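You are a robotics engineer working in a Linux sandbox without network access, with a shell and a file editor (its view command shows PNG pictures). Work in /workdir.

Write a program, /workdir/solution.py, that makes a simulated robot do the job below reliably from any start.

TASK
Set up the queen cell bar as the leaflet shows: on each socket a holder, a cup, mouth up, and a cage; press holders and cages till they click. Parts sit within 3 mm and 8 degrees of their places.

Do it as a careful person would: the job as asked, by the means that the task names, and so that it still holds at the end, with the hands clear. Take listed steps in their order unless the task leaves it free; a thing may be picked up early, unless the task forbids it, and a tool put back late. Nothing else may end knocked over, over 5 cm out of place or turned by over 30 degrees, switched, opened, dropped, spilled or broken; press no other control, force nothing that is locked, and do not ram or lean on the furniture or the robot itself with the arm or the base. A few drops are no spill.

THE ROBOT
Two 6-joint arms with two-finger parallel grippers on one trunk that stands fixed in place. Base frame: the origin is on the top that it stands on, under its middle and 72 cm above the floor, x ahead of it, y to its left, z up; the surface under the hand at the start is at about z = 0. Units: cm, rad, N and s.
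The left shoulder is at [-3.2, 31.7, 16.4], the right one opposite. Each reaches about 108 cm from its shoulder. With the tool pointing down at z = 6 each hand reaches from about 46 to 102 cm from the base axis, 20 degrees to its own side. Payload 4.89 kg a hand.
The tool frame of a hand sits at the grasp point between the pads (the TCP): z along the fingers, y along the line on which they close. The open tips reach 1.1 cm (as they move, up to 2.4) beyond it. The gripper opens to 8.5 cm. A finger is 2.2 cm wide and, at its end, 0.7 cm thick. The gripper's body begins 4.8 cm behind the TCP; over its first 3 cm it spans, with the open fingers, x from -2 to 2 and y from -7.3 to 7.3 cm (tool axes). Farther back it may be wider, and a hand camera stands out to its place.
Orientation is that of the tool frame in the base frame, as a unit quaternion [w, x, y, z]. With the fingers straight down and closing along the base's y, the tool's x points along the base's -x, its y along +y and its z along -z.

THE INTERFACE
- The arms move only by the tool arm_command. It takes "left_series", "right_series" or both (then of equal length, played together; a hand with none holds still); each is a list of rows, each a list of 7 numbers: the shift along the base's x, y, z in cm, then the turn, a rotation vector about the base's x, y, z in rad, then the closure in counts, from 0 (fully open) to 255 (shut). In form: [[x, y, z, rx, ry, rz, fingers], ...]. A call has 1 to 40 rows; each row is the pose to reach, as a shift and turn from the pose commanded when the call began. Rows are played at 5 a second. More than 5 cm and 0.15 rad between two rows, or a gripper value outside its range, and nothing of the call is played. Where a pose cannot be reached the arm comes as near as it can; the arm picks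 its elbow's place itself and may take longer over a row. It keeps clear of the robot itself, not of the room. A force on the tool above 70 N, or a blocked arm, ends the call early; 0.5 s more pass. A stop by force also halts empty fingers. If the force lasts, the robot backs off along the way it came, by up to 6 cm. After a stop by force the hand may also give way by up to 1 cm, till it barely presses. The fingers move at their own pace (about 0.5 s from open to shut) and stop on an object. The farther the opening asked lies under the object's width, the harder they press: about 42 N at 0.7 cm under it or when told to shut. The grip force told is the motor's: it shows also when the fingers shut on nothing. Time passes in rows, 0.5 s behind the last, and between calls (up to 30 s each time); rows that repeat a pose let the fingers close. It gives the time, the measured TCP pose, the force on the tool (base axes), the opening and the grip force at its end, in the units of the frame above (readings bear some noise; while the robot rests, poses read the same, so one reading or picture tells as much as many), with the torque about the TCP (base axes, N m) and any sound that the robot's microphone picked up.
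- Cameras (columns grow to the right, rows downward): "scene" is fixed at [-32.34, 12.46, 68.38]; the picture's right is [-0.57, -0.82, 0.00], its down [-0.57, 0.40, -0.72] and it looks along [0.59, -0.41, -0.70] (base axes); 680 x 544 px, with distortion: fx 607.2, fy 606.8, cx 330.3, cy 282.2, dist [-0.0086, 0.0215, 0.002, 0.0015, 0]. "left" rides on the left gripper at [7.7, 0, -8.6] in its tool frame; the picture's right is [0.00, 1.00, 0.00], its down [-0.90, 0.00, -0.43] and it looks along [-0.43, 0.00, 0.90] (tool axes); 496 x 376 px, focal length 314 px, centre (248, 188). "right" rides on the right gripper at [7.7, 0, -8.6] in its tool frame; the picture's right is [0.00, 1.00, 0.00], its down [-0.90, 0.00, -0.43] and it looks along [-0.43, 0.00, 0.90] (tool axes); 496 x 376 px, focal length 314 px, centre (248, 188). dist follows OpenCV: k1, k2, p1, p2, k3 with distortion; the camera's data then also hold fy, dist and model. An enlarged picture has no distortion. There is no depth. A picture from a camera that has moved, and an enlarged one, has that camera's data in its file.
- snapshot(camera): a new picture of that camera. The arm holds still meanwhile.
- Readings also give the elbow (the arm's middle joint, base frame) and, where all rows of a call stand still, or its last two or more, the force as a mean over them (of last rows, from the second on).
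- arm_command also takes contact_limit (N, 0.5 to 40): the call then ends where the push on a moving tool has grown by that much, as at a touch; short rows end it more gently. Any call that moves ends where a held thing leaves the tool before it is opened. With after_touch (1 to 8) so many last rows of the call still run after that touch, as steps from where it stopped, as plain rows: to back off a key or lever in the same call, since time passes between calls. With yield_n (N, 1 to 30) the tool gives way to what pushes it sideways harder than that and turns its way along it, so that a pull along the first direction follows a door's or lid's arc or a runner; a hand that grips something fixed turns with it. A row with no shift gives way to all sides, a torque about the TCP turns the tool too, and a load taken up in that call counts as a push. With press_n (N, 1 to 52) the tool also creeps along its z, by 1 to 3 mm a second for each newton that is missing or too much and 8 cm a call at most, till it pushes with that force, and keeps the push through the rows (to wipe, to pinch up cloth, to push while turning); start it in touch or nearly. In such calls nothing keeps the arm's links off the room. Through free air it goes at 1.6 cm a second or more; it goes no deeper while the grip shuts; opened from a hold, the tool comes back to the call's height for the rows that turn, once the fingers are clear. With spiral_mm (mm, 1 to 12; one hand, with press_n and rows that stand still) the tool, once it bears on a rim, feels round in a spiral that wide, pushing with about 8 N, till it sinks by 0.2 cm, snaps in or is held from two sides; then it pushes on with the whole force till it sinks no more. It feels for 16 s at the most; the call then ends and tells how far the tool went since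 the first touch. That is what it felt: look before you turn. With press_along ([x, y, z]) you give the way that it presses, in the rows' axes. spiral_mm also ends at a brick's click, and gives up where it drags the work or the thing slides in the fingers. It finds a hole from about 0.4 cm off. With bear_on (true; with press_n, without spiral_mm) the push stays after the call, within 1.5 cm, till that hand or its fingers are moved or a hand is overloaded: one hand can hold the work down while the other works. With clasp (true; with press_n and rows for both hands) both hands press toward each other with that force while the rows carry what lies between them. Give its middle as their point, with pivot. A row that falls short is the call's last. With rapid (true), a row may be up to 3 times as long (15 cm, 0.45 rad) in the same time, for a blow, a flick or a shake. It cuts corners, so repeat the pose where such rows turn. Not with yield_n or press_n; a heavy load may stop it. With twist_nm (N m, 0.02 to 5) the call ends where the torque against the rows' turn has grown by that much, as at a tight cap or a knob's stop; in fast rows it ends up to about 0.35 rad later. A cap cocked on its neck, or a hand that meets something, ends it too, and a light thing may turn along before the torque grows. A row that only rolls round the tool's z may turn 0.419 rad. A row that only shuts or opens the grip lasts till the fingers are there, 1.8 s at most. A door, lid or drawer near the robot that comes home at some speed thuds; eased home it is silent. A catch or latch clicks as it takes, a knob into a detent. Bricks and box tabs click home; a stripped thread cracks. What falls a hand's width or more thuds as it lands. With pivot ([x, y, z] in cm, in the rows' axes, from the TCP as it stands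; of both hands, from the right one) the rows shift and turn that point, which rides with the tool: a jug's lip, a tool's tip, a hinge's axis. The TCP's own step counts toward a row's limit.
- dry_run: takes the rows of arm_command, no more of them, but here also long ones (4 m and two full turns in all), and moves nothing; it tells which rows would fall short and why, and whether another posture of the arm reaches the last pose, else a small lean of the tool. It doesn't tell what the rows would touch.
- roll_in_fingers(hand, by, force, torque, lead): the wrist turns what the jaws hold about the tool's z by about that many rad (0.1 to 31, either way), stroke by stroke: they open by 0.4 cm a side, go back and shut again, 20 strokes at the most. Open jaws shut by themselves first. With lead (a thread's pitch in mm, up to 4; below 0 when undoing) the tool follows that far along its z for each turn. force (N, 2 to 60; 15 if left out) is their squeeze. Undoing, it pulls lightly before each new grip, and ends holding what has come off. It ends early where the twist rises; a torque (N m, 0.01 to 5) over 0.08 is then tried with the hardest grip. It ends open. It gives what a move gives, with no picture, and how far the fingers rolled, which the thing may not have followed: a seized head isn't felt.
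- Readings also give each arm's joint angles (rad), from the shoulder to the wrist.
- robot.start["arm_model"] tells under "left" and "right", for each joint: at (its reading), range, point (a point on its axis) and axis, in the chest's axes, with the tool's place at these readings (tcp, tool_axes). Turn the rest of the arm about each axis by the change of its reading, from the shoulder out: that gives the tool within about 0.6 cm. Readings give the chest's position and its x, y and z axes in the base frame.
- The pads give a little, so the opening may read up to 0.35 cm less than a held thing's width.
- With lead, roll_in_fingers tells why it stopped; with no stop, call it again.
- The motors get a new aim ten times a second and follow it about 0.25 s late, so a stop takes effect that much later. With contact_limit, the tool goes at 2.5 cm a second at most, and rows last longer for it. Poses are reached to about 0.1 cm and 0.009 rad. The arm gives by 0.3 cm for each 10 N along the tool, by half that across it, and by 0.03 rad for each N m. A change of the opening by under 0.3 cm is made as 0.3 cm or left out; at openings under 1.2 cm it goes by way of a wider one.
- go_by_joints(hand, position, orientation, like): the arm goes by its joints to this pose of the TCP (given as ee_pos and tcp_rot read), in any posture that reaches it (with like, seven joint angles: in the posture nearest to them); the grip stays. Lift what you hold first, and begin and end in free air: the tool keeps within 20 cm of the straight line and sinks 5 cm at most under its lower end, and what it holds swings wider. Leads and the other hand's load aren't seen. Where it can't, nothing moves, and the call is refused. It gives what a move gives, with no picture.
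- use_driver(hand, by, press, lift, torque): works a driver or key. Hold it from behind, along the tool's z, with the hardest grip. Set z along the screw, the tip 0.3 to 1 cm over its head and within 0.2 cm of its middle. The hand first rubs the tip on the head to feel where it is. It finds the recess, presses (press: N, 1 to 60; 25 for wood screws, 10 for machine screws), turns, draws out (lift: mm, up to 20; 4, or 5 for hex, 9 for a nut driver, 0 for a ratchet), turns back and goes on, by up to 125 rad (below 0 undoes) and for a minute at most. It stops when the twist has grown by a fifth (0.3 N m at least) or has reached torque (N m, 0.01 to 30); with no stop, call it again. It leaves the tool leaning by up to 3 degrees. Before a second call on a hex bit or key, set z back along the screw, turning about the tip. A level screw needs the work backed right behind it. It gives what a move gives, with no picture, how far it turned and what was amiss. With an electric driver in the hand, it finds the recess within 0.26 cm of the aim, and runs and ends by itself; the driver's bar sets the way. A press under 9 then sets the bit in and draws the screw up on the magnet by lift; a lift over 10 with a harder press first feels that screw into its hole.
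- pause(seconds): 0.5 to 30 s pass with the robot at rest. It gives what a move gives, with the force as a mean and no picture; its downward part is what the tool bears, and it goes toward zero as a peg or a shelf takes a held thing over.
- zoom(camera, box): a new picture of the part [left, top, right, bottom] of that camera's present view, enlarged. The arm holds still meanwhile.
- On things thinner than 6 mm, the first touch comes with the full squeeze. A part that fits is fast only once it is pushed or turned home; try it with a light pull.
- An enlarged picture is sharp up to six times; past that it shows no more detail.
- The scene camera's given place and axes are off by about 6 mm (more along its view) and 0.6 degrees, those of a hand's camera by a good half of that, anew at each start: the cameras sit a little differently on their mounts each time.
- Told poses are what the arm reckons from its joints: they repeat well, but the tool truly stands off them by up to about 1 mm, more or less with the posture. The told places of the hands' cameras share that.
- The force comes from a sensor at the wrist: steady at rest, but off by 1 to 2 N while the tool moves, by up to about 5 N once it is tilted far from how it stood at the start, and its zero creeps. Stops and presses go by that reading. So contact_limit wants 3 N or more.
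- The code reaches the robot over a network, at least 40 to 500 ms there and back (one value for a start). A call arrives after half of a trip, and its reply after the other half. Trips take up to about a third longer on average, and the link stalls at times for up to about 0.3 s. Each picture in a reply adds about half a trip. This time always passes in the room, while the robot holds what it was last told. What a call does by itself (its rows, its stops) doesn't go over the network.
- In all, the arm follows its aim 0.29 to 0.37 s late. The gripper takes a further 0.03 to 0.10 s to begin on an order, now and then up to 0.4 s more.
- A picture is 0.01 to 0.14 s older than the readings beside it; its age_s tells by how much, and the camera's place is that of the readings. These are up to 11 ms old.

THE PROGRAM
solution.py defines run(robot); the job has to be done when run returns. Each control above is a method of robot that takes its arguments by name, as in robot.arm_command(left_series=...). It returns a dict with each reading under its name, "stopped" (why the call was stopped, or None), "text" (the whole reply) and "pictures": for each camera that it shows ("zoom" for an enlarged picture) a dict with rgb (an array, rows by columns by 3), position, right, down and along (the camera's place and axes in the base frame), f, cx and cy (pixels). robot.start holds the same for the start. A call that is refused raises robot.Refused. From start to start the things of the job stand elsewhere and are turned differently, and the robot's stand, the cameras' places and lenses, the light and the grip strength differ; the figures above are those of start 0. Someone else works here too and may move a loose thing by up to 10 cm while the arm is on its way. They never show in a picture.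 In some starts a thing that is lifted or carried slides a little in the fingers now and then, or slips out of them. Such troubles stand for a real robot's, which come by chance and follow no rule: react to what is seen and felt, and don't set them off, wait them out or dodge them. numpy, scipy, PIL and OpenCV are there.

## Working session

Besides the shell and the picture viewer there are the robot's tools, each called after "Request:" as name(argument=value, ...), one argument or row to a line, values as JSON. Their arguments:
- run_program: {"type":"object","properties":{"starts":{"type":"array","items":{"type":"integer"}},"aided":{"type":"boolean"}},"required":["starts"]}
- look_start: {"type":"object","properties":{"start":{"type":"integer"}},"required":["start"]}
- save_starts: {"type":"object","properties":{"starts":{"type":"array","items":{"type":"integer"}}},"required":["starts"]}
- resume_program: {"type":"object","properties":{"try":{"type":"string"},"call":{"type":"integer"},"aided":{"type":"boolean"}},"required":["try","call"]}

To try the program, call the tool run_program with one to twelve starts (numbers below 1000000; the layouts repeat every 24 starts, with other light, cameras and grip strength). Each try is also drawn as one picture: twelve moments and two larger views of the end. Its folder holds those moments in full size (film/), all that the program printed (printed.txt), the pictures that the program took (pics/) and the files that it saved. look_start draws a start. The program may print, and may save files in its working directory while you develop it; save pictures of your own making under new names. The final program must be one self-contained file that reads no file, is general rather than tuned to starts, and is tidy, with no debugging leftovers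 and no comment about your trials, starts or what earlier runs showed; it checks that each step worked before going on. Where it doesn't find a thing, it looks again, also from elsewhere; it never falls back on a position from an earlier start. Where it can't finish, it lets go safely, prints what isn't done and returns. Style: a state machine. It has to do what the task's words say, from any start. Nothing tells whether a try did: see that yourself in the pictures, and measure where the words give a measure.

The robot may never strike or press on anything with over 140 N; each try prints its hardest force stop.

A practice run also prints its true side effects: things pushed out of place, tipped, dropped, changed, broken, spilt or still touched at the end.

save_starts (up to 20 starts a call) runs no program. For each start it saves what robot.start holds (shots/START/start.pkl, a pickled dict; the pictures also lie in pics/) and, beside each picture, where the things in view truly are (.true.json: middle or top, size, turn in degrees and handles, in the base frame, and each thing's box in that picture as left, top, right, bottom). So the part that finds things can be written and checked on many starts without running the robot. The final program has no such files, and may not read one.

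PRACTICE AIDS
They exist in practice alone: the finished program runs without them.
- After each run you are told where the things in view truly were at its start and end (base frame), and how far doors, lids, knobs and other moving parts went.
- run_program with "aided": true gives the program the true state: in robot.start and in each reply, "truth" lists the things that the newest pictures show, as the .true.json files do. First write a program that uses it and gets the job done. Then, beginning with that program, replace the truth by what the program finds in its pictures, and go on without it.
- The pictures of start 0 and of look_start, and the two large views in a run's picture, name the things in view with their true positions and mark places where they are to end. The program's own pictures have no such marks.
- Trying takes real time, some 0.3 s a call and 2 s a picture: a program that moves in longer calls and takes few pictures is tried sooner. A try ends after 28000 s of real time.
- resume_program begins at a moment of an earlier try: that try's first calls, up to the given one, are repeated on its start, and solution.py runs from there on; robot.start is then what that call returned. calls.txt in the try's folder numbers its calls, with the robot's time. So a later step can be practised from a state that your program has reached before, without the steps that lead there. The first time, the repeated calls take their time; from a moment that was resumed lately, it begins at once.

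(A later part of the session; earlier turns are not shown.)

```bash
cd /workdir; cat src/20_plan.py
```

```text
# ------------------------------------------------------------- choosing a grip

HOVER = 5.0          # the hand looks at a part from so far before its grip
OVER_SOCKET = 1.0    # and at a socket with the part so far above what is on it
LEANS = np.radians([-58, 46])  # how the tool may be tilted while it mounts a part
LYING_TILTS = np.radians([-30, -15, 0, 15, 33, 39, 45, 51, 57, 62])  # ... and while it takes one
STANDING_TILTS = np.radians([-36, -27, -18, -9, 0, 12, 25, 35, 45])
STEEP = np.radians(-30)  # a standing part that is taken with this tilt can be laid down


@dataclass
class Grip:
    """A way to take a loose part, and where the part then goes."""
    arm: Arm
    part: Part
    pose: np.ndarray = None
    approach: np.ndarray = None  # from the grip to the pose that the hand comes from
    opening: float = FULL_OPENING
    cost: float = 0.0
    socket: int = None           # None: the part is put down again, for a better grip
    target: np.ndarray = None
    pressed: bool = False        # whether the part has been pressed onto its socket


def pad_cover(part, poses, aside=0.0):
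    """Where along a part's axis, or a line beside it, the pads begin, and how much they cover."""
    heights, axes = np.linspace(0, part.kind.length, 67), poses[:, :3, :3]
    origins = poses[:, :3, 3] + aside * np.cross(axes[..., 1], part.axis)
    points = (part.along(heights) - origins[:, None]) @ axes
    inside = ((abs(points[..., 0]) < PAD_HALF_WIDTH) & (points[..., 2] < PAD_TIP)
              & (points[..., 2] > PAD_TIP - PAD_LENGTH))
    return np.where(inside, heights, heights[-1]).min(1), inside.sum(1) * heights[1]


def spare_depth(part, poses):
    """How far a part can go on past being caught, before the pads meet the rim around it."""
    free = np.min([pad_cover(part, poses, aside)[0] for aside in (-0.65, 0.0, 0.65)], 0)
    return free - (part.kind.entry - part.kind.caught)


def under_tcp(axes, opening):
    """How far the pads reach below the TCP."""
    return PAD_HALF_WIDTH * abs(axes[:, 2, 0]) - pad_tip(opening) * axes[:, 2, 2]


def grip_poses(part, turn=0.0):
    """Tool poses that have the part between the pads; their tilts; which hold it by a pad's edge.

    For a lying part, turn is the angle between its axis and the pads' faces.
    """
    kind = part.kind
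    if part.lying:
        heading = bearing(part.axis) + turn
        span = part.span(level(heading + np.pi / 2))
        stations = (kind.length / 2 - 0.2 if span < kind.length else 0.8) * np.linspace(-1, 1, 11)
        yaw, tilt, station = grid([heading, heading + np.pi], LYING_TILTS, stations).T
        axes = tool_axes(yaw, tilt)
        position = (part.centre + station[:, None] * level(heading)
                    - (pad_tip(span) - 0.45) * axes[..., 2]
                    + np.clip(tilt, -0.6, 0.6)[:, None] * axes[..., 0])
        position[:, 2] = part.centre[2] - kind.radius + 0.22 + under_tcp(axes, span)
        return make_pose(axes, position), tilt, abs(station) / stations[-1] * bool(turn)
    yaw, tilt, edge = grid(circle(24), STANDING_TILTS, [0, -1, 1]).T
    axes = tool_axes(yaw, tilt)
    crossing = np.where(edge, 0.6 * edge, -np.clip(1.45 * tilt, -1.05, 1.05))
    height = max(kind.bare, kind.length - 2.8) + 0.05 + 0.1 * abs(tilt) - kind.length / 2
    position = (part.centre + height[:, None] * UP
                - crossing[:, None] * axes[..., 0] - PAD_TIP * axes[..., 2])
    return make_pose(axes, position), tilt, abs(edge)


def lean_of(axis):
    """The tilt at which a tool holds upright a part that has this axis in its frame."""
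    return np.arctan2(axis[..., 0], -axis[..., 2])


def as_held(part, pose):
    """A part in the frame of the tool, once the jaws have centred and squared it."""
    held = part.moved(np.linalg.inv(pose))
    squared = (0, 1, 0) if held.span() == part.kind.length else (1, 0, 1)
    return replace(held, centre=held.centre * (1, 0, 1), axis=unit(held.axis * squared), lodged=False)


def level_tilt(held, pose):
    """The tilt nearest to that of the pose at which a held part stands upright or lies level."""
    tilt, lean = lean_of(pose[2, :3]), lean_of(held.axis)
    if held.span() == held.kind.length:
        return tilt
    return lean + np.pi / 2 * round((tilt - lean) / (np.pi / 2))


def tightness(clearance):
    """A cost that grows as room runs out."""
    return np.where(clearance > 0, 1.2 * np.maximum(1.5 - clearance, 0) ** 2, np.inf)


def travel(arm, joints, start=None):
    start = arm.joints if start is None else start
    return np.nan_to_num(abs(joints - start).max(-1), nan=np.inf, posinf=np.inf)


def reluctance(arm, joints):
    """A cost for postures like those in which something has failed."""
    return np.nan_to_num(2.5 * np.exp(-(arm.from_shunned(joints) / 7.0) ** 2).sum(-1))


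def clear_grips(room, arm, part, poses, costs):
    """The best of these poses that the arm has room for, as grips, the cheapest first."""
    grips = []
    joints = arm.solve(poses)
    costs = costs + 0.2 * travel(arm, joints) + reluctance(arm, joints)
    for batch in np.array_split(np.argsort(costs), len(costs) // 40 + 1):
        if not len(batch) or any(grip.cost + 1.0 < costs[batch[0]] for grip in grips):
            break
        for slack, extra in ((1.5, 0.0), (0.9, 1.0), (0.55, 2.5)):
            opening = part.span(poses[0, :3, 1]) + slack
            free = batch[room.clearance(arm, joints[batch], opening, skip=part) > 0]
            for backward in (0.0, 1.0):
                approach = UP - backward * poses[free, :3, 2]
                approach *= HOVER / approach[:, 2:]
                gaps = [room.clearance(arm, arm.solve(shifted(poses[free], share * approach)),
                                       opening, skip=part) for share in (0.0, 0.4, 1.0)]
                totals = costs[free] + extra + 0.3 * backward + tightness(np.min(gaps, 0))
                grips += [Grip(arm, part, pose, way, opening, total)
                          for pose, way, total in zip(poses[free], approach, totals) if total < np.inf]
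    return sorted(grips, key=lambda grip: grip.cost)


def holding_poses(held, axes, point):
    """Tool poses with these axes that bring the held part's lower end to the point."""
    return make_pose(axes, point - axes @ held.along(0.0))


def best_mounting(room, arm, held, sockets, start=None):
    """Cost, socket and tool pose of the best way to mount a held part."""
    kind = held.kind
    turns = np.radians([0, -15, 15, -30, 30, -45, 45])
    side, turn = grid([-np.pi / 2, np.pi / 2], turns).T
    axes = tool_axes(bearing(room.bar[:3, 0]) + side + turn, lean_of(held.axis) + 0 * turn)
    best = np.inf, None, None
    for socket in sockets:
        poses = holding_poses(held, axes, room.socket(socket, kind.seat))
        rises = (-0.3, kind.entry - kind.seat + OVER_SOCKET, HOVER + 1.0)
        joints = [arm.solve(shifted(poses, rise * UP)) for rise in rises]
        gap = room.clearance(arm, np.vstack(joints), 2 * kind.radius + 1.0, skip=socket)
        cost = (tightness(gap.reshape(3, -1).min(0)) + 1.5 * abs(turn)
                + 0.2 * travel(arm, joints[0], start) + reluctance(arm, joints[1]))
        if cost.min() < best[0] - 0.5:
            best = cost.min(), socket, poses[cost.argmin()]
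    return best


def direct_grip(room, arm, part, sockets):
    """The best grip in which this arm can take the part straight to a socket, or None."""
    if part.lodged or part.lying and not part.known:
        return None
    kind = part.kind
    poses, _, by_edge = grip_poses(part)
    begin, cover = pad_cover(part, poses)
    lean = lean_of(part.axis @ poses[:, :3, :3])
    wanted = min(kind.length - kind.bare - 0.1, 2.1)
    usable = ((lean > LEANS[0]) & (lean < LEANS[1])
              & (begin > kind.bare - 0.1) & (cover > 0.7 * wanted) & (spare_depth(part, poses) > 0.12))
    if not part.lying:
        costs = 3.0 * abs(lean) + 1.0 * np.maximum(lean, 0)
    elif kind is CAGE:
        costs = 3.0 * abs(lean + np.pi / 4) + 0.5 * abs(begin - kind.length / 2)
    else:
        costs = 6.0 * abs(lean) + 3.0 * abs(begin - kind.bare - 0.1)
    best, tried = None, {}
    for grip in clear_grips(room, arm, part, poses[usable], (costs + 1.5 * by_edge)[usable]):
        if best is not None and grip.cost + 0.3 > best.cost or len(tried) > 8:
            break
        held = as_held(part, grip.pose)
        key = round(float(lean_of(held.axis)), 2)
        if key not in tried:
            tried[key] = cost, socket, target = best_mounting(room, arm, held, sockets, arm.solve(grip.pose))
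            if socket is not None and (best is None or grip.cost + cost < best.cost):
                best = replace(grip, cost=grip.cost + cost, socket=socket, target=target)
    return best


def resting_poses(held, axes, spot):
    """Tool poses with these axes that put the held part down on the bench at the spot."""
    centre, axis = axes @ held.centre, axes @ held.axis
    slope = np.minimum(abs(axis[:, 2]), 1.0)
    under_part = held.kind.length / 2 * slope + held.kind.radius * np.sqrt(1 - slope ** 2) - centre[:, 2]
    position = spot - centre
    position[:, 2] = np.maximum(under_part + 0.03, under_tcp(axes, held.span()) + 0.2)
    return make_pose(axes, position)


def resting_places(room, arm, held, tilt, near):
    """Yields tool poses that put a held part down in the open, the nearest first."""
    spots = place(room.bar, grid(np.arange(-30, 31, 6), np.arange(-20, 21, 4), [0]))
    space = np.minimum(room.to_work(spots + UP), room.to_furniture(spots + UP) - 3.0)
    order = np.argsort(norm(spots - near) - 4.0 * np.minimum(space, 8.0))
    yaws = circle(12)
    for spot in spots[order[space[order] > 4.5]][:14]:
        poses = resting_poses(held, tool_axes(yaws, tilt + 0 * yaws), spot)
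        joints = [arm.solve(shifted(poses, rise * UP)) for rise in (0.0, HOVER)]
        gap = room.clearance(arm, np.vstack(joints), held.span() + 1.5)
        yield from poses[(gap.reshape(2, -1).min(0) > 0.3) & (reluctance(arm, joints[1]) < 1.0)]


def relay_grip(room, arm, part, sockets):
    """A grip and a place to put the part down such that it can be mounted from there, or None."""
    overturned = not part.lying and part.axis[2] < 0
    grips = []
    skews = (0.0, -0.4, 0.4) if room.care < 1 and part.kind is not CAGE else (0.0,)
    for by_ends, skew in grid((0, 1), skews) if part.lying else [(0, 0)]:
        poses, tilts, by_edge = grip_poses(part, by_ends * np.pi / 2 + skew)
        begin, cover = pad_cover(part, poses)
        usable = cover > min(0.35 * part.kind.length, 1.4)
        off_square = np.pi / 4 - abs(np.pi / 4 - np.arcsin(norm(np.cross(poses[:, :3, 1], part.axis)).clip(0, 1)))
        costs = (2.0 * abs(tilts) + 1.5 * (by_edge + by_ends) + 5.0 * off_square
                 + 0.5 * abs(begin + cover / 2 - part.kind.length / 2)
                 + 15.0 * overturned * (tilts > STEEP))
        grips += clear_grips(room, arm, part, poses[usable], costs[usable])
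    if not grips:
        return None
    grip = min(grips, key=lambda each: each.cost)
    held = replace(as_held(part, grip.pose), known=True)
    tilt = level_tilt(held, grip.pose)
    later = copy(room)
    later.loose, later.care = [each for each in room.loose if each is not part], 1.0
    if overturned and tilt > STEEP:
        target = next(resting_places(later, arm, held, tilt, part.centre), None)
        return None if target is None else replace(grip, target=target)
    plans = []
    places = resting_places(later, arm, held, tilt + overturned * np.pi / 2, part.centre)
    for count, target in enumerate(places):
        for taker in room.arms if count > 20 else [arm]:
            sequel = with_other_at_rest(later, taker, direct_grip, held.moved(target), sockets)
            if sequel is not None:
                plans.append(replace(grip, cost=grip.cost + sequel.cost, target=target))
        if plans and count >= 11 or count > 60:
            break
    return min(plans, key=lambda plan: plan.cost, default=None)


def best_grip(room, working_arm, parts, sockets):
    """The grip to go on with: straight to a socket, else to a better place, else to make room."""
    neighbours = [other for other in room.loose if other not in parts and other.failures < 3
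                  and any(to_part(part.centre, other) < 6.0 for part in parts)]
    tight = copy(room)
    tight.care = LEAST_CARE
    for where, planner, choice in ((room, direct_grip, parts), (room, relay_grip, parts),
                                   (room, relay_grip, neighbours), (tight, relay_grip, parts)):
        grips = [with_other_at_rest(where, arm, planner, part, sockets)
                 for part in choice for arm in room.arms]
        if any(grips):
            return min(filter(None, grips), key=lambda grip: (
                grip.cost + 2.0 * grip.part.failures + 1.0 * (grip.arm is not working_arm)))
    return None


def rest_posture(room, arm):
    """Raised, and turned outward as far as the wall allows, so that the shoulder is out of the way."""
    turns = np.arange(0.7, -2.65, -0.05)
    postures = np.array([(turn, -0.2, 0.95, 0.75, np.pi / 2, 0.0) for turn in turns])
    if room.bar is None:
        return np.r_[arm.joints[0], postures[0, 1:]]
    _, _, end, link, _ = arm.skeleton(postures)
    free = local(room.bar, end + WRIST_LINK * link)[:, 1] < WALL_BEHIND_BAR - 10.0
    return postures[-1 if free.all() else max(free.argmin() - 1, 0)]


def with_other_at_rest(room, arm, planner, *arguments):
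    """Plans for an arm as if the other one had already made way."""
    other = room.other(arm)
    joints, other.joints = other.joints, rest_posture(room, other)
    try:
        return planner(room, arm, *arguments)
    finally:
        other.joints = joints


def viewing_posture(room, arm, mount, target, distance, directions, tolerance):
    """Cost and joint angles of a view of the target from about one of these directions."""
    yaw, tilt = grid(circle(24), np.radians(np.arange(-30, 76, 10))).T
    axes = tool_axes(yaw, tilt)
    poses = make_pose(axes, target - axes @ place(mount, (0.0, -0.12 * distance, distance)))
    eyes, joints = (poses @ mount)[:, :3, 3], arm.solve(poses)
    off = np.arccos(np.minimum(unit(eyes - target) @ np.transpose(directions), 1)).min(1) / tolerance
    usable = (off < 1) & room.in_sight(eyes, target, arm, joints)
    if not usable.any():
        return np.inf, None
    gap = np.minimum(*(room.clearance(arm, joints[usable], opening, floor=TRAVEL_FLOOR)
                       for opening in (2.0, FULL_OPENING)))
    cost = tightness(gap - 0.5) + travel(arm, joints[usable]) + reluctance(arm, joints[usable]) + 1.5 * off[usable]
    return cost.min(), joints[usable][cost.argmin()]
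```

```bash
cd /workdir; cat seg.sh; . ./seg.sh; seg 023_start84 505 600 190
```

```text
seg () 
{ 
    awk -v a="$2" -v b="$3" '{ if (match($0,/^ +[#p][0-9]+/)) {n=substr($1,2)+0}; if (n>=a && n<=b) print }' runs/$1/out.txt | sed -E "s/ +/ /g; s/.?'stops so far[^}]*}//; s/ err\[[^]]*\]//; s/\[ /[/g; s/ \]/]/g" | grep -v '^CHOOSE' | cut -c1-${4:-200}
}
 #505 r n24 at[29.72 -23.06 13.08] F[1.4 -1.2 0.7] w2.64/44 low[29.4 -24.34 7.61] 
 p506 bar True [27.32 -22.21] -44.96
 #507 r n1 at[29.76 -23.15 13.07] F[1.2 -1.1 0.6] w2.64/44 low[29.42 -24.42 7.6] 
 p508 fit_held cage [29.44 -24.4 10.89] [-0. 0. 1.] found 0.72 d[-0.01 -0.04 0.] 0.0deg
 TRUE held cage d[-0.04 -0.01 0.02] tilt 0 yaw 64.0
INSERT t=1019 #508 [3, 2, 2, 3] loose 1 
 #509 r n1 at[29.79 -23.05 13.08] F[1.3 -1.3 0.7] w2.64/44 low[29.45 -24.32 7.61] 
 #510 r n24 at[29.8 -23.07 8.92] F[1.2 -1.3 1.7] w2.64/44 low[29.46 -24.34 3.45] {'stopped': 'touch'}
 #511 r n1 at[29.79 -23.05 8.86] F[-0.9 -1.6 10.5] w2.64/44 low[29.41 -24.37 3.4] 
 #512 r n1 at[29.76 -23.06 8.49] F[-0.1 -2.5 6.] w2.64/44 low[29.41 -24.36 3.02] 
 #513 r n1 at[29.77 -23.04 8.46] F[-0.7 -2.7 15.4] w2.64/44 low[29.41 -24.36 3.] 
 #514 r n1 at[29.76 -23.06 8.36] F[-2.9 -5.5 23.8] w2.64/43 low[29.38 -24.38 2.9] {'heard': 'snap'}
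 #515 r n1 at[29.74 -23.09 8.37] F[-0.2 -2.8 5.5] w2.64/43 low[29.39 -24.39 2.9] 
 #516 r n1 at[29.75 -23.09 8.38] F[-1.8 -2.4 2.3] w2.64/44 low[29.39 -24.38 2.91] 
RELEASE t=1036 #516 [3, 2, 2, 3] loose 1 
 #517 r n1 at[29.85 -23.07 8.37] F[1.1 -1.4 0.7] w3.71/0 
 #518 r n5 at[29.79 -23.07 14.34] F[1.3 -0.8 -0.2] w3.71/0 
VERIFY t=1040 #518 [3, 2, 2, 3] loose 1 
 p519 fit_seated cage [29.42 -24.33 6.18] [0. 0.01 1.] found 0.98 d[-0.02 -0. -0.02] 0.9deg
 p519 with_ends_told [0. 0.01 1.] True
 TRUE seated2 cage d[-0.04 -0.07 0.] tilt 0 yaw 64.0
 TRUE cups [(-3, 5.8, 0), (9, 5.9, 1), (3, 5.8, 0), (-9, 5.8, 0)]
APPROACH t=1040 #519 [3, 2, 3, 3] loose 1 right cage[12.93 -36.3 1.35] [0.56 -0.83 -0.] tilt 51 cost 10.0 sock None fails 0
 #520 r n24 at[16.07 -34.99 8.18] F[0.2 -0.5 2.4] w3.71/0 {'right hand out': "row 22 (row 22: the arm would meet the robot's body; short by 1.2 cm and 0.14 rad)"}
APPROACH was interrupted: the arm fell short
RECOVER t=1049 #520 [3, 2, 3, 3] loose 1 
APPROACH t=1049 #520 [3, 2, 3, 3] loose 1 right cage[12.93 -36.3 1.35] [0.56 -0.83 -0.] tilt 51 cost 9.3 sock None fails 1.0
 #521 r n5 at[16.08 -34.99 8.19] F[0.2 0.1 1.7] w8.12/0 {'right hand out': "row 1 (row 1: the arm would meet the robot's body; short by 0.6 cm and 0.035 rad)"}
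APPROACH was interrupted: the arm fell short
RECOVER t=1055 #521 [3, 2, 3, 3] loose 1 
APPROACH t=1055 #521 [3, 2, 3, 3] loose 1 right cage[12.93 -36.3 1.35] [0.56 -0.83 -0.] tilt 51 cost 9.3 sock None fails 2.0
 #522 r n14 at[14.46 -35.42 7.31] F[-0.1 0.1 1.6] w8.12/0 {'right hand out': "row 14 (row 14: the arm would meet the robot's body; short by 0.4 cm and 0.017 rad)"}
 p524 fit_resting cage [12.91 -36.39 1.35] [0.56 -0.83 0.] found 0.94 d[-0.01 -0.09 0.] 0.1deg
 p524 with_ends_told [0.56 -0.83 0.] True
PICK t=1061 #524 [3, 2, 3, 3] loose 1 
 #525 r n11 at[14.47 -35.42 7.09] F[-0.5 0. 2.1] w8.12/0 {'right hand out': "row 2 (row 2: the arm would meet the robot's body; short by 0.7 cm and 0.0 rad)"}
 #526 r n1 at[14.47 -35.42 7.1] F[-0.1 -0.3 1.9] w8.12/0 
 #527 r n1 at[14.47 -35.42 7.1] F[-0.3 -0.4 1.9] w8.12/0 {'right hand out': "row 1 (row 1: the arm would meet the robot's body; short by 0.5 cm and 0.0 rad)"}
SEARCH t=1067 #527 [3, 2, 3, 3] loose 0 
 #528 r n22 at[13.69 -28.34 39.22] F[1.1 -0.3 -0.5] w8.53/0 
 p530 find_resting cage [12.96 -36.42 1.35] [-0.56 0.83 0.] found 0.92
 p530 with_ends_told [-0.56 0.83 0.] False
 p531 find_resting holder none at [46.8 -19.36 1.4]
 p532 find_resting holder none at [42.8 -12. 1.4]
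 p533 find_resting holder none at [-22.57 -21.09 1.4]
INSPECT t=1073 #533 [3, 2, 3, 3] loose 1 
 #534 r n29 at[3.3 -26.98 9.18] F[1.9 -0.7 0.7] w8.53/0 
 p535 fit_resting cage [12.99 -36.46 1.35] [-0.56 0.83 0.] found 0.80 d[0.03 -0.04 0.] 0.1deg
 p535 with_ends_told [0.56 -0.83 -0.] True
APPROACH t=1086 #535 [3, 2, 3, 3] loose 1 right cage[12.99 -36.46 1.35] [0.56 -0.83 -0.] tilt 51 cost 12.0 sock None fails 3.0
 #536 r n38 at[14.19 -35.52 7.16] F[0.2 0.1 2.5] w8.12/0 
 p538 fit_resting cage [12.91 -36.38 1.35] [0.56 -0.83 0.] found 0.91 d[-0.07 0.08 0.] 0.3deg
 p538 with_ends_told [0.56 -0.83 0.] True
APPROACH t=1099 #538 [3, 2, 3, 3] loose 1 right cage[12.91 -36.38 1.35] [0.56 -0.83 0.] tilt 51 cost 11.9 sock None fails 3.5
 #539 r n3 at[14.12 -35.57 7.16] F[0.4 0. 1.7] w8.12/0 
 p541 fit_resting cage [12.92 -36.37 1.35] [0.56 -0.83 0.] found 0.92 d[0.01 0.01 0.] 0.0deg
 p541 with_ends_told [0.56 -0.83 0.] True
PICK t=1105 #541 [3, 2, 3, 3] loose 1 
 #542 r n11 at[14.12 -35.57 7.16] F[0.2 0.1 1.5] w8.12/0 {'right hand out': "row 1 (row 1: the arm would meet the robot's body; short by 0.5 cm and 0.0 rad)"}
 #543 r n1 at[14.12 -35.58 7.16] F[0.2 0.2 1.8] w8.12/0 
 #544 r n1 at[14.12 -35.57 7.16] F[0.4 0.1 1.6] w8.12/0 
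SEARCH t=1110 #544 [3, 2, 3, 3] loose 0 
 #545 r n22 at[13.7 -28.32 39.21] F[0.8 -0.6 0.1] w8.53/0 
 p547 find_resting cage [12.98 -36.41 1.35] [-0.56 0.83 0.] found 0.91
 p547 with_ends_told [-0.56 0.83 0.] False
 p548 find_resting holder none at [46.81 -19.36 1.4]
 p549 find_resting holder none at [42.98 -12.54 1.4]
INSPECT t=1116 #549 [3, 2, 3, 3] loose 1 
 #550 r n20 at[3.3 -26.9 9.16] F[1.7 -0.8 0.7] w8.53/0 
 p551 fit_resting cage [12.94 -36.46 1.35] [-0.56 0.83 0.] found 0.73 d[-0.04 -0.05 0.] 0.2deg
 p551 with_ends_told [0.56 -0.83 -0.] True
APPROACH t=1126 #551 [3, 2, 3, 3] loose 1 right cage[12.94 -36.46 1.35] [0.56 -0.83 -0.] tilt 51 cost 14.6 sock None fails 4.5
 #552 r n27 at[16.1 -34.39 7.12] F[-0.1 -0.2 2.] w8.12/0 
 p554 fit_resting cage [12.9 -36.4 1.35] [0.56 -0.83 0.] found 0.95 d[-0.04 0.06 0.] 0.0deg
 p554 with_ends_told [0.56 -0.83 0.] True
PICK t=1138 #554 [3, 2, 3, 3] loose 1 
 #555 r n12 at[14.04 -35.64 2.11] F[-0.4 0.2 1.7] w8.12/0 
 #556 r n1 at[14.04 -35.64 2.12] F[-0.1 0.2 2.3] w6.61/44 low[11.06 -33.66 1.37] 
 #557 r n4 at[14.27 -35.49 2.59] F[0.1 -0.3 1.] w6.61/44 low[11.29 -33.51 1.84] {'right hand out': "row 1 (row 1: the arm would meet the robot's body; short by 0.9 cm and 0.0 rad)"}
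PUT_DOWN t=1148 #557 [3, 2, 3, 3] loose 0 
PUT_DOWN was interrupted: there is no clear way
RECOVER t=1148 #557 [3, 2, 3, 3] loose 0 
PUT_DOWN t=1148 #557 [3, 2, 3, 3] loose 0 
PUT_DOWN was interrupted: there is no clear way
RECOVER t=1148 #557 [3, 2, 3, 3] loose 0 
PUT_DOWN t=1148 #557 [3, 2, 3, 3] loose 0 
PUT_DOWN was interrupted: there is no clear way
RECOVER t=1148 #557 [3, 2, 3, 3] loose 0 
PUT_DOWN t=1148 #557 [3, 2, 3, 3] loose 0 
PUT_DOWN was interrupted: there is no clear way
RECOVER t=1148 #557 [3, 2, 3, 3] loose 0 
PUT_DOWN t=1148 #557 [3, 2, 3, 3] loose 0 
PUT_DOWN was interrupted: there is no clear way
RECOVER t=1148 #557 [3, 2, 3, 3] loose 0 
PUT_DOWN t=1148 #557 [3, 2, 3, 3] loose 0 
PUT_DOWN was interrupted: there is no clear way
RECOVER t=1148 #557 [3, 2, 3, 3] loose 0 
LET_GO t=1148 #557 [3, 2, 3, 3] loose 0 
 #558 r n2 at[14.25 -35.48 2.18] F[0.2 -0.5 2.1] w6.61/44 low[11.27 -33.51 1.43] 
 #559 r n1 at[14.25 -35.47 2.18] F[0.4 0.1 2.1] w8.09/0 low[11.27 -33.5 1.41] 
 #560 r n4 at[14.25 -35.5 2.9] F[-0.3 -0.2 1.3] w8.09/0 {'right hand out': "row 1 (row 1: the arm would meet the robot's body; short by 0.5 cm and 0.0 rad)"}
SEARCH t=1167 #560 [3, 2, 3, 3] loose 1 
 #561 r n12 at[13.69 -28.33 39.31] F[0.6 -0.2 -0.8] w8.47/0 
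 p563 find_resting holder none at [46.87 -19.45 1.4]
 p564 find_resting holder none at [42.69 -11.86 1.4]
 p565 find_resting holder none at [-22.56 -21.14 1.4]
 #566 r n5 at[3.1 -28.63 39.61] F[0.4 0.3 0.5] w8.47/0 
 p568 find_resting cup none at [-39.45 2.74 1.4]
 p569 find_resting cup none at [-31.02 -17.68 1.4]
 p570 find_resting holder none at [36.82 -1.1 1.4]
 p571 find_resting holder none at [43.05 -13.45 1.4]
 p572 find_resting holder none at [-3.46 -3.79 1.4]
 #573 r n4 at[-1.21 -26.15 39.21] F[0.8 -0.5 0.] w8.47/0 
 p575 find_resting holder none at [-2.94 -4.22 1.4]
 p576 find_resting holder none at [37.99 -4.12 1.4]
 #577 r n10 at[25.28 -24.08 19.17] F[-0.5 1. 0.8] w8.47/0 
 p579 find_resting holder none at [37.68 -3.54 1.4]
 p580 find_resting holder none at [45.75 -17.83 1.4]
 #581 r n5 at[17.41 -16.34 19.06] F[0.2 0.6 0.4] w8.47/0 
 p583 find_resting holder none at [40.19 -7.7 1.4]
 p584 find_resting holder none at [34.19 3.05 1.4]
 p585 find_resting holder none at [45.68 -18.47 1.4]
 #586 r n8 at[32.97 -31.86 19.21] F[-0.4 1.3 0.1] w8.47/0 
 p588 find_resting holder none at [46.72 -19.39 1.4]
 p589 find_resting holder none at [40.28 -7.47 1.4]
 #590 r n8 at[36.29 -12.98 15.42] F[0.1 -0.5 1.4] w8.47/0 
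 p592 find_resting holder none at [41.51 -9.6 1.4]
 #593 r n5 at[28.56 -5.18 15.51] F[0.1 -0.6 1.1] w8.47/0 
 #595 r n7 at[41.96 -19.15 15.44] F[0.6 -0.3 0.5] w8.47/0 
 p597 find_resting holder none at [47.23 -19.62 1.4]
 p598 find_resting holder none at [43.78 -13.52 1.4]
 #599 r n15 at[-3.88 -26.4 39.2] F[0.7 0.3 0.] w8.47/0 
```

```bash
cd /workdir; cat dbg.py; cat ex/drop2.py; cat dev.py
```

```text
# ---- development hooks
import pickle,time,traceback,builtins
from copy import deepcopy
np.set_printoptions(precision=2,suppress=True,linewidth=200)
_out=open('out.txt','w');_clock=[0,0,0];_fits=[];_pics={};_state=['']
def say(*a): builtins.print(*a,file=_out,flush=True)
print=say
def _pid(p):
    if not hasattr(p,'n'): return -1
    _pics[p.n]=({k:v for k,v in p.data.items() if k!='rgb'},p.pose,p.screens,p.bench_colour);return p.n
_oi=Picture.__init__
def _init(s,data,*a,**k): _oi(s,data,*a,**k);s.data=data
Picture.__init__=_init
_os=Hand.shoot
def _shoot(s,*a,**k):
    p=_os(s,*a,**k);_clock[1]+=1;p.n=_clock[1];_pid(p);return p
Hand.shoot=_shoot
_or=Hand.read
def _read(s,r):
    _or(s,r);_clock[0]=r['clock']
    s.extra={k[:14]:(str(v).split('): ')[-1].split('; the comm')[0][:110] if 'as much as' not in str(v) else 'touch') for k,v in r.items() if not k.startswith(('left_','right_','chest','stopped in','arm_model','stops so')) and k not in('text','truth','pictures','clock') and 'allow a turn' not in k and v is not None}
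Hand.read=_read
_op=Hand.play
def _play(s,moves,opening=None,**k):
    p0=s.pose;r=_op(s,moves,opening,**k);_clock[1]+=1
    say(f'    #{_clock[1]} {s.name[0]} n{len(moves)} at{s.pose[:3,3]} err{(difference(s.pose,p0)-moves[-1])[:3]} F{s.force} w{s.width}/{s.squeeze:.0f}',f'low{place(s.pose,s.held.along(0.))}' if s.held else '',s.extra or '')

    return r
Hand.play=_play
def _wrap(name,show):
    f=globals()[name]
    def g(p,*a,**k):
        _clock[2]+=1;a0=deepcopy([x for x in a if not isinstance(x,Room)]);r=f(p,*a,**k);_clock[2]-=1
        if not _clock[2]:
            fz=lambda x:('part',x.kind.name,x.centre,x.axis,x.known) if isinstance(x,Part) else ('kind',x.name) if isinstance(x,Kind) else x
            _fits.append((name,_state[0],_pid(p),[fz(x) for x in a0],[fz(x) for x in (r if isinstance(r,tuple) else (r,))]));say(f'    p{p.n} {name}',show(a0,r))
        return r
    globals()[name]=g
_sp=lambda a,r:f'{a[0].name} none at {a[1]}' if r[0] is None else f'{r[0].kind.name} {r[0].centre} {r[0].axis} found {r[1]:.2f}'+(f' d{r[0].centre-a[0].centre} {np.degrees(norm(np.cross(r[0].axis,a[0].axis))):.1f}deg' if isinstance(a[0],Part) else '')
for _n in('fit_part','fit_resting','find_resting','find_lodged','fit_held','fit_seated'): _wrap(_n,_sp)
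_wrap('with_ends_told',lambda a,r:f'{r.axis} {r.known}')
_mb=Job.measure_bar
def _mbar(s,p,sl):
    b=s.room.bar;r=_mb(s,p,sl);_fits.append(('bar',_state[0],_pid(p),[b,sl],[s.room.bar]));say(f'    p{p.n} bar {r} {s.room.bar[:2,3]} {np.degrees(bearing(s.room.bar[:3,0])):.2f}');return r
Job.measure_bar=_mbar
def _ws(n):
    f=getattr(Job,n)
    def g(s):
        _state[0]=n;gr=s.grip
        say(f'{n.upper()} t={_clock[0]:.0f} #{_clock[1]} {s.room.mounted} loose {len(s.room.loose)}',f'{gr.arm.name} {gr.part.kind.name}{gr.part.centre} {gr.part.axis} tilt {np.degrees(lean_of(gr.pose[2,:3])):.0f} cost {gr.cost:.1f} sock {gr.socket} fails {gr.part.failures}' if n=='approach' else '')
        r=f(s)
        if n=='find_leaflet': say('  leaflet',None if s.room.leaflet is None else s.room.leaflet[:2,3],s.room.bulky)
        return r
    setattr(Job,n,g)
for _s in State:
    if _s is not State.DONE: _ws(_s.name.lower())
_run=run
_truth={};_TN={'holder':'cup holder','cup':'cell cup','cage':'cell cage'};CAP=1100
def _true(kind,c):
    T=[t for t in _truth.get('last',[]) if t['name']==_TN[kind.name]]
    return min(T,key=lambda t:norm(t['centre']-c)) if T else None
def _tell(tag,part):
    t=_true(part.kind,part.centre)
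    if t: say(f'  TRUE {tag} {part.kind.name} d{t["centre"]-part.centre} tilt {t["tilt"]} yaw {t["yaw"]}')
    return t
_mh=Hand.see_held
def _mheld(s,g,sl):
    r=_mh(s,g,sl);g=s.held.moved(s.pose);n='ref' if _state[0]=='pick' else 'held';t=_tell(n,g);_fits.append((n,_state[0],_clock[1],[('part',g.kind.name,g.centre,g.axis,True),s.pose,t],[]));return r
Hand.see_held=_mheld
_ms=Job.measure_seated
def _mseat(s,i,k):
    r=_ms(s,i,k);t=_tell(f'seated{i}',s.room.seated(i,k));_fits.append(('seat',_state[0],_clock[1],[t],[]))
    if k is CAGE: say('  TRUE cups',[(round(local(s.room.bar,np.array(t['centre']))[0]),t['centre'][2],t['tilt']) for t in _truth.get('last',[]) if t['name']=='cell cup'])
    return r
Job.measure_seated=_mseat
_ts=Job.take_stock
def _tst(s,*a,**k):
    T=[];o=s.hand.shoot
    def sh(*a):
        p=o(*a)
        if not T: T.append(_truth.get('last',[]))
        return p
    s.hand.shoot=sh
    try: r=_ts(s,*a,**k)
    finally: del s.hand.shoot
    for t in T[0]:
        if t['name'] in _TN.values() and s.lost and _state[0]=='search' and not any(_TN[p.kind.name]==t['name'] and norm(p.centre-t['centre'])<.8 for p in s.room.loose+s.room.mounted_parts()): say(f'    p{r[0].n} missed',t['name'],t['centre'],t['tilt'],local(s.room.bar,np.array(t['centre'])),k)
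    return r
Job.take_stock=_tst
_ex=Job.examine
def _exa(s,*a):
    p=_ex(s,*a)
    if p and 'last' in _truth:
        t=_true(p.kind,p.centre)
        if not t or norm(t['centre']-p.centre)>.6 or p.lying!=(45<t['tilt']<135): say('PHANTOM',_clock[1],p.kind.name,p.centre,t and (t['centre'],t['tilt']))
    return p
Job.examine=_exa
class _Stop(BaseException): pass
class _Robot:
    def __init__(s,r): s.r=r;s.start=r.start;s.Refused=r.Refused
    def __getattr__(s,n):
        def f(**k):
            if _clock[1]>CAP: raise _Stop()
            r=getattr(s.r,n)(**k)
            _truth['text']=r.get('text')
            if 'truth' in r: _truth['last']=r['truth']
            return r
        return f
def run(robot):
    t0=time.time();robot=_Robot(robot)
    try: _run(robot)
    except _Stop: say('CAPPED')
    except Exception: say('CRASH',traceback.format_exc())
    say('real',round(time.time()-t0),'cpu',round(time.process_time()))
    pickle.dump((_pics,_fits),open('dbg.pkl','wb'))
CAP=1300
_rng=np.random.default_rng();_drop={'n':{},'when':None}
_opk=Job.pick
def _pick(s):
    k=s.grip.part.kind.name;_drop['when']=None;_drop['hand']=s.hand
    if _drop['n'].get(k,0)<DROPS[k] and _rng.random()<.7 and not s.grip.part.failures and not (s.grip.part.lying and k!='cage') and s.grip.part.axis[2]>-.5:
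        _drop['when']='align';_drop['n'][k]=_drop['n'].get(k,0)+1
    return _opk(s)
Job.pick=_pick
DROPS={'holder':2,'cup':2,'cage':2}
def _arm_command(s,**k):
    if _clock[1]>CAP: raise _Stop()
    h=_drop.get('hand');key=next(x for x in k if x.endswith('series'));rows=k[key];fire=False
    if _drop['when']==_state[0] and h.held is not None and norm(np.array(rows[-1][:3]))>2:
        fire=True;_drop['when']=None;i=max(1,len(rows)-int(_rng.integers(1,5)))
        op=int((FULL_OPENING-h.held.span()-.45)*COUNTS_PER_CM);sh=rows[0][6]
        rows=rows+[rows[-1]]*6
        k[key]=rows[:i]+[r[:6]+[op] for r in rows[i:i+2]]+[rows[i+1][:6]+[op]]*2+[rows[i+1][:6]+[sh]]*2
    r=s.r.arm_command(**k)
    if 'truth' in r: _truth['last']=r['truth']
    if fire: r=dict(r);r['stopped']='DROP';say('DROP',np.array(r[key[:-7]+'_ee_pos']))
    return r
_Robot.arm_command=_arm_command
_se=Job.search
def _search(s):
    if s.sweeps and s.search_from is _drop.get('from'): return State.CHOOSE
    _drop['from']=s.search_from;r=_se(s);s.sweeps=3*bool(s.sweeps);return r
Job.search=_search
_sw=Job.sweep
Job.sweep=lambda s,spots,reach:_sw(s,spots,min(reach,30) if s.sweeps else reach)
import json,pickle,glob,time,sys
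SRC=''.join(open(f).read() for f in sorted(glob.glob('/workdir/src/*.py')))
exec(compile(SRC,'src','exec'))
np.set_printoptions(precision=2,suppress=True,linewidth=170)
KN={'cup holder':HOLDER,'cell cup':CUP,'cell cage':CAGE}
BARS={10:(23.5,0,-90),18:(23.5,-15,-90),20:(28.5,-5,-90)}
def truth(s):
    th={}
    for c in ['scene','left','right']:
        for t in json.load(open(f'/workdir/shots/{s%24}/pics/000_{c}.true.json'))['things']: th[(t['name'],tuple(t['centre']))]=t
    return list(th.values())
def true_room(s):
    st=pickle.load(open(f'/workdir/shots/{s%24}/start.pkl','rb'))
    room=Room([Arm('left',st),Arm('right',st)]);b=BARS.get(s%24)
    for t in truth(s):
        y=np.radians(t['yaw'])
        if t['name'] in KN: room.loose.append(Part(KN[t['name']],np.array(t['centre'])*[1,1,1.35/1.4 if t['tilt'] else 1],level(y) if t['tilt'] else UP,True))
        if t['name']=='queen cell bar': b=(*t['centre'][:2],t['yaw'])
        if 'leaflet' in t['name']: room.leaflet=flat_pose(*t['centre'][:2],y)@flat_pose(0,-9.65,0)
    room.bar=flat_pose(b[0],b[1],np.radians(b[2]));room.bulky=[(place(room.bar,[50,37,0]),10,17)]
    return room
```

```bash
cd /workdir; . ./seg.sh; seg 023_start95 494 530 190 | grep -v 'none at' | head -60; sed -n '555,558p' runs/023_start84/calls.txt | cut -c1-400; grep -h "would meet" runs/*/out.txt | sed -E 's/.*(the arm would meet[^;]*).*/\1/' | sort | uniq -c; grep -l "would meet" runs/*/out.txt
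```

```text
 #494 l n1 at[17.01 -14.03 7.67] F[1.6 1. 7.] w2.65/33 low[17.98 -13.07 3.04] 
 #495 l n1 at[16.98 -14.06 7.63] F[1.7 0. 15.] w2.65/33 low[17.97 -13.1 3.01] 
 #496 l n1 at[17. -14.03 7.55] F[-0.9 1.8 21.2] w2.65/33 low[17.99 -13.08 2.93] {'heard': 'snap'}
 #497 l n1 at[17.03 -14.01 7.57] F[-0.4 -1.7 6.8] w2.65/32 low[18. -13.08 2.94] 
 #498 l n1 at[17.02 -13.99 7.57] F[2.6 -3.4 0.2] w2.65/33 low[17.99 -13.06 2.94] 
RELEASE t=879 #498 [3, 2, 2, 3] loose 1 
 #499 l n1 at[17.08 -13.91 7.47] F[1.6 -1.3 -2.] w3.73/0 
 #500 l n4 at[17.08 -13.92 13.51] F[1.6 -0.8 -2.] w3.73/0 
VERIFY t=882 #500 [3, 2, 2, 3] loose 1 
 p501 fit_seated cage [17.99 -12.99 6.21] [-0.01 -0.01 1.] found 0.94 d[0.01 0.02 0.01] 1.0deg
 p501 with_ends_told [-0.01 -0.01 1.] True
 TRUE seated1 cage d[0.02 0.01 0.] tilt 0 yaw -147.0
 TRUE cups [(9, 5.9, 0), (3, 5.8, 0), (-3, 5.8, 0), (-9, 5.8, 0)]
APPROACH t=882 #501 [3, 3, 2, 3] loose 1 left cage[11.97 -35.02 1.35] [0.57 -0.82 -0.] tilt 51 cost 9.2 sock None fails 0
APPROACH was interrupted: there is no clear way
RECOVER t=882 #501 [3, 3, 2, 3] loose 1 
APPROACH t=882 #501 [3, 3, 2, 3] loose 1 left cage[11.97 -35.02 1.35] [0.57 -0.82 -0.] tilt -30 cost 9.3 sock None fails 1.0
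 #502 l n25 at[13.48 -28.98 6.71] F[0.3 0.1 1.] w3.73/0 
 #503 l n8 at[13.56 -32.5 6.8] F[0.8 0.7 1.2] w3.73/0 {'left hand out ': "row 6 (row 6: the arm would meet the robot's body; short by 0.7 cm and 0.14 rad)"}
APPROACH was interrupted: the arm fell short
RECOVER t=898 #503 [3, 3, 2, 3] loose 1 
APPROACH t=898 #503 [3, 3, 2, 3] loose 1 left cage[11.97 -35.02 1.35] [0.57 -0.82 -0.] tilt -30 cost 9.7 sock None fails 2.0
 #504 l n9 at[13.55 -33.11 9.5] F[0.4 -0.1 1.6] w8.12/0 {'left hand out ': "row 8 (row 8: the arm would meet the robot's body; short by 0.9 cm and 0.0 rad)"}
APPROACH was interrupted: the arm fell short
RECOVER t=904 #504 [3, 3, 2, 3] loose 1 
APPROACH t=904 #504 [3, 3, 2, 3] loose 1 left cage[11.97 -35.02 1.35] [0.57 -0.82 -0.] tilt 51 cost 10.2 sock None fails 3.0
 #505 l n24 at[11.56 -29.5 19.38] F[1.1 1.2 2.4] w8.12/0 
 #506 l n10 at[12.67 -34.92 20.3] F[1.4 1.3 2.7] w8.12/0 {'left hand out ': 'row 7 (row 7: the arm would meet the other arm; short by 4.3 cm and 0.0 rad)'}
APPROACH was interrupted: the arm fell short
RECOVER t=914 #506 [3, 3, 2, 3] loose 1 
APPROACH t=914 #506 [3, 3, 2, 3] loose 1 left cage[11.97 -35.02 1.35] [0.57 -0.82 -0.] tilt 51 cost 9.9 sock None fails 4.0
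 #507 l n7 at[12.6 -34.42 7.85] F[0.6 0.5 2.5] w8.12/0 {'left hand out ': "row 7 (row 7: the arm would meet the robot's body; short by 0.7 cm and 0.0 rad)"}
 p509 fit_resting cage [12.04 -34.99 1.35] [0.57 -0.82 0.] found 0.80 d[0.07 0.03 0.] 0.1deg
 p509 with_ends_told [0.57 -0.82 0.] True
PICK t=918 #509 [3, 3, 2, 3] loose 1 
 #510 l n12 at[12.6 -34.42 7.86] F[0.7 0.5 2.2] w8.12/0 {'left hand out ': "row 1 (row 1: the arm would meet the robot's body; short by 0.5 cm and 0.0 rad)"}
 #511 l n1 at[12.6 -34.42 7.86] F[0.8 0.5 2.5] w8.12/0 
 #512 l n1 at[12.6 -34.42 7.86] F[0.9 0.7 2.4] w8.12/0 {'left hand out ': "row 1 (row 1: the arm would meet the robot's body; short by 0.7 cm and 0.0 rad)"}
SEARCH t=922 #512 [3, 3, 2, 3] loose 0 
 #513 l n10 at[18.79 -23.18 37.17] F[0. 1.7 0.5] w8.51/0 
 p515 find_resting cage [12.02 -34.92 1.35] [-0.57 0.82 0.] found 0.86
 p515 with_ends_told [-0.57 0.82 0.] False
INSPECT t=925 #515 [3, 3, 2, 3] loose 1 
 #516 l n15 at[25.6 17.6 62.54] F[0.2 0.2 0.8] w8.51/0 
 #517 r n22 at[22.03 -45.21 7.52] F[-1.8 -0.9 -0.2] w8.51/0 
 p518 fit_resting cage [11.93 -35. 1.35] [-0.57 0.82 0.] found 0.76 d[-0.09 -0.07 0.] 0.1deg
 p518 with_ends_told [0.57 -0.82 -0.] True
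APPROACH t=936 #518 [3, 3, 2, 3] loose 1 right cage[11.93 -35. 1.35] [0.57 -0.82 -0.] tilt 51 cost 10.7 sock None fails 5.0
 #519 r n19 at[15.05 -32.91 7.16] F[-0.7 1.8 1.3] w8.12/0 
 p521 fit_resting cage [11.98 -34.99 1.35] [0.57 -0.82 0.] found 0.92 d[0.06 0.01 0.] 0.0deg
 p521 with_ends_told [0.57 -0.82 0.] True
PICK t=944 #521 [3, 3, 2, 3] loose 1 
 #522 r n12 at[13.12 -34.2 2.15] F[-0.1 1.9 1.1] w8.12/0 
 #523 r n1 at[13.13 -34.19 2.16] F[0.1 1.9 1.2] w6.61/33 low[10.12 -32.26 1.36] 
 #524 r n4 at[13.43 -33.93 2.98] F[-1.2 0.9 0.] w6.61/33 low[10.42 -32. 2.18] {'right hand out': "row 1 (row 1: the arm would meet the robot's body; short by 0.3 cm and 0.0 rad)"}
PUT_DOWN t=951 #524 [3, 3, 2, 3] loose 0 
PUT_DOWN was interrupted: there is no clear way
RECOVER t=951 #524 [3, 3, 2, 3] loose 0 
PUT_DOWN t=951 #524 [3, 3, 2, 3] loose 0 
PUT_DOWN was interrupted: there is no clear way
555 1144.1 s arm_command
556 1146.4 s arm_command
557 1147.7 s arm_command
558 1163.7 s arm_command
      1 the arm would meet the other arm
     80 the arm would meet the robot's body
runs/011_start14/out.txt
runs/011_start16/out.txt
runs/011_start19/out.txt
runs/013_start20/out.txt
runs/014_start4/out.txt
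runs/015_start10/out.txt
runs/015_start12/out.txt
runs/015_start21/out.txt
runs/015_start22/out.txt
runs/015_start4/out.txt
runs/015_start7/out.txt
runs/016_start21/out.txt
runs/017_start38/out.txt
runs/023_start84/out.txt
runs/023_start95/out.txt
```

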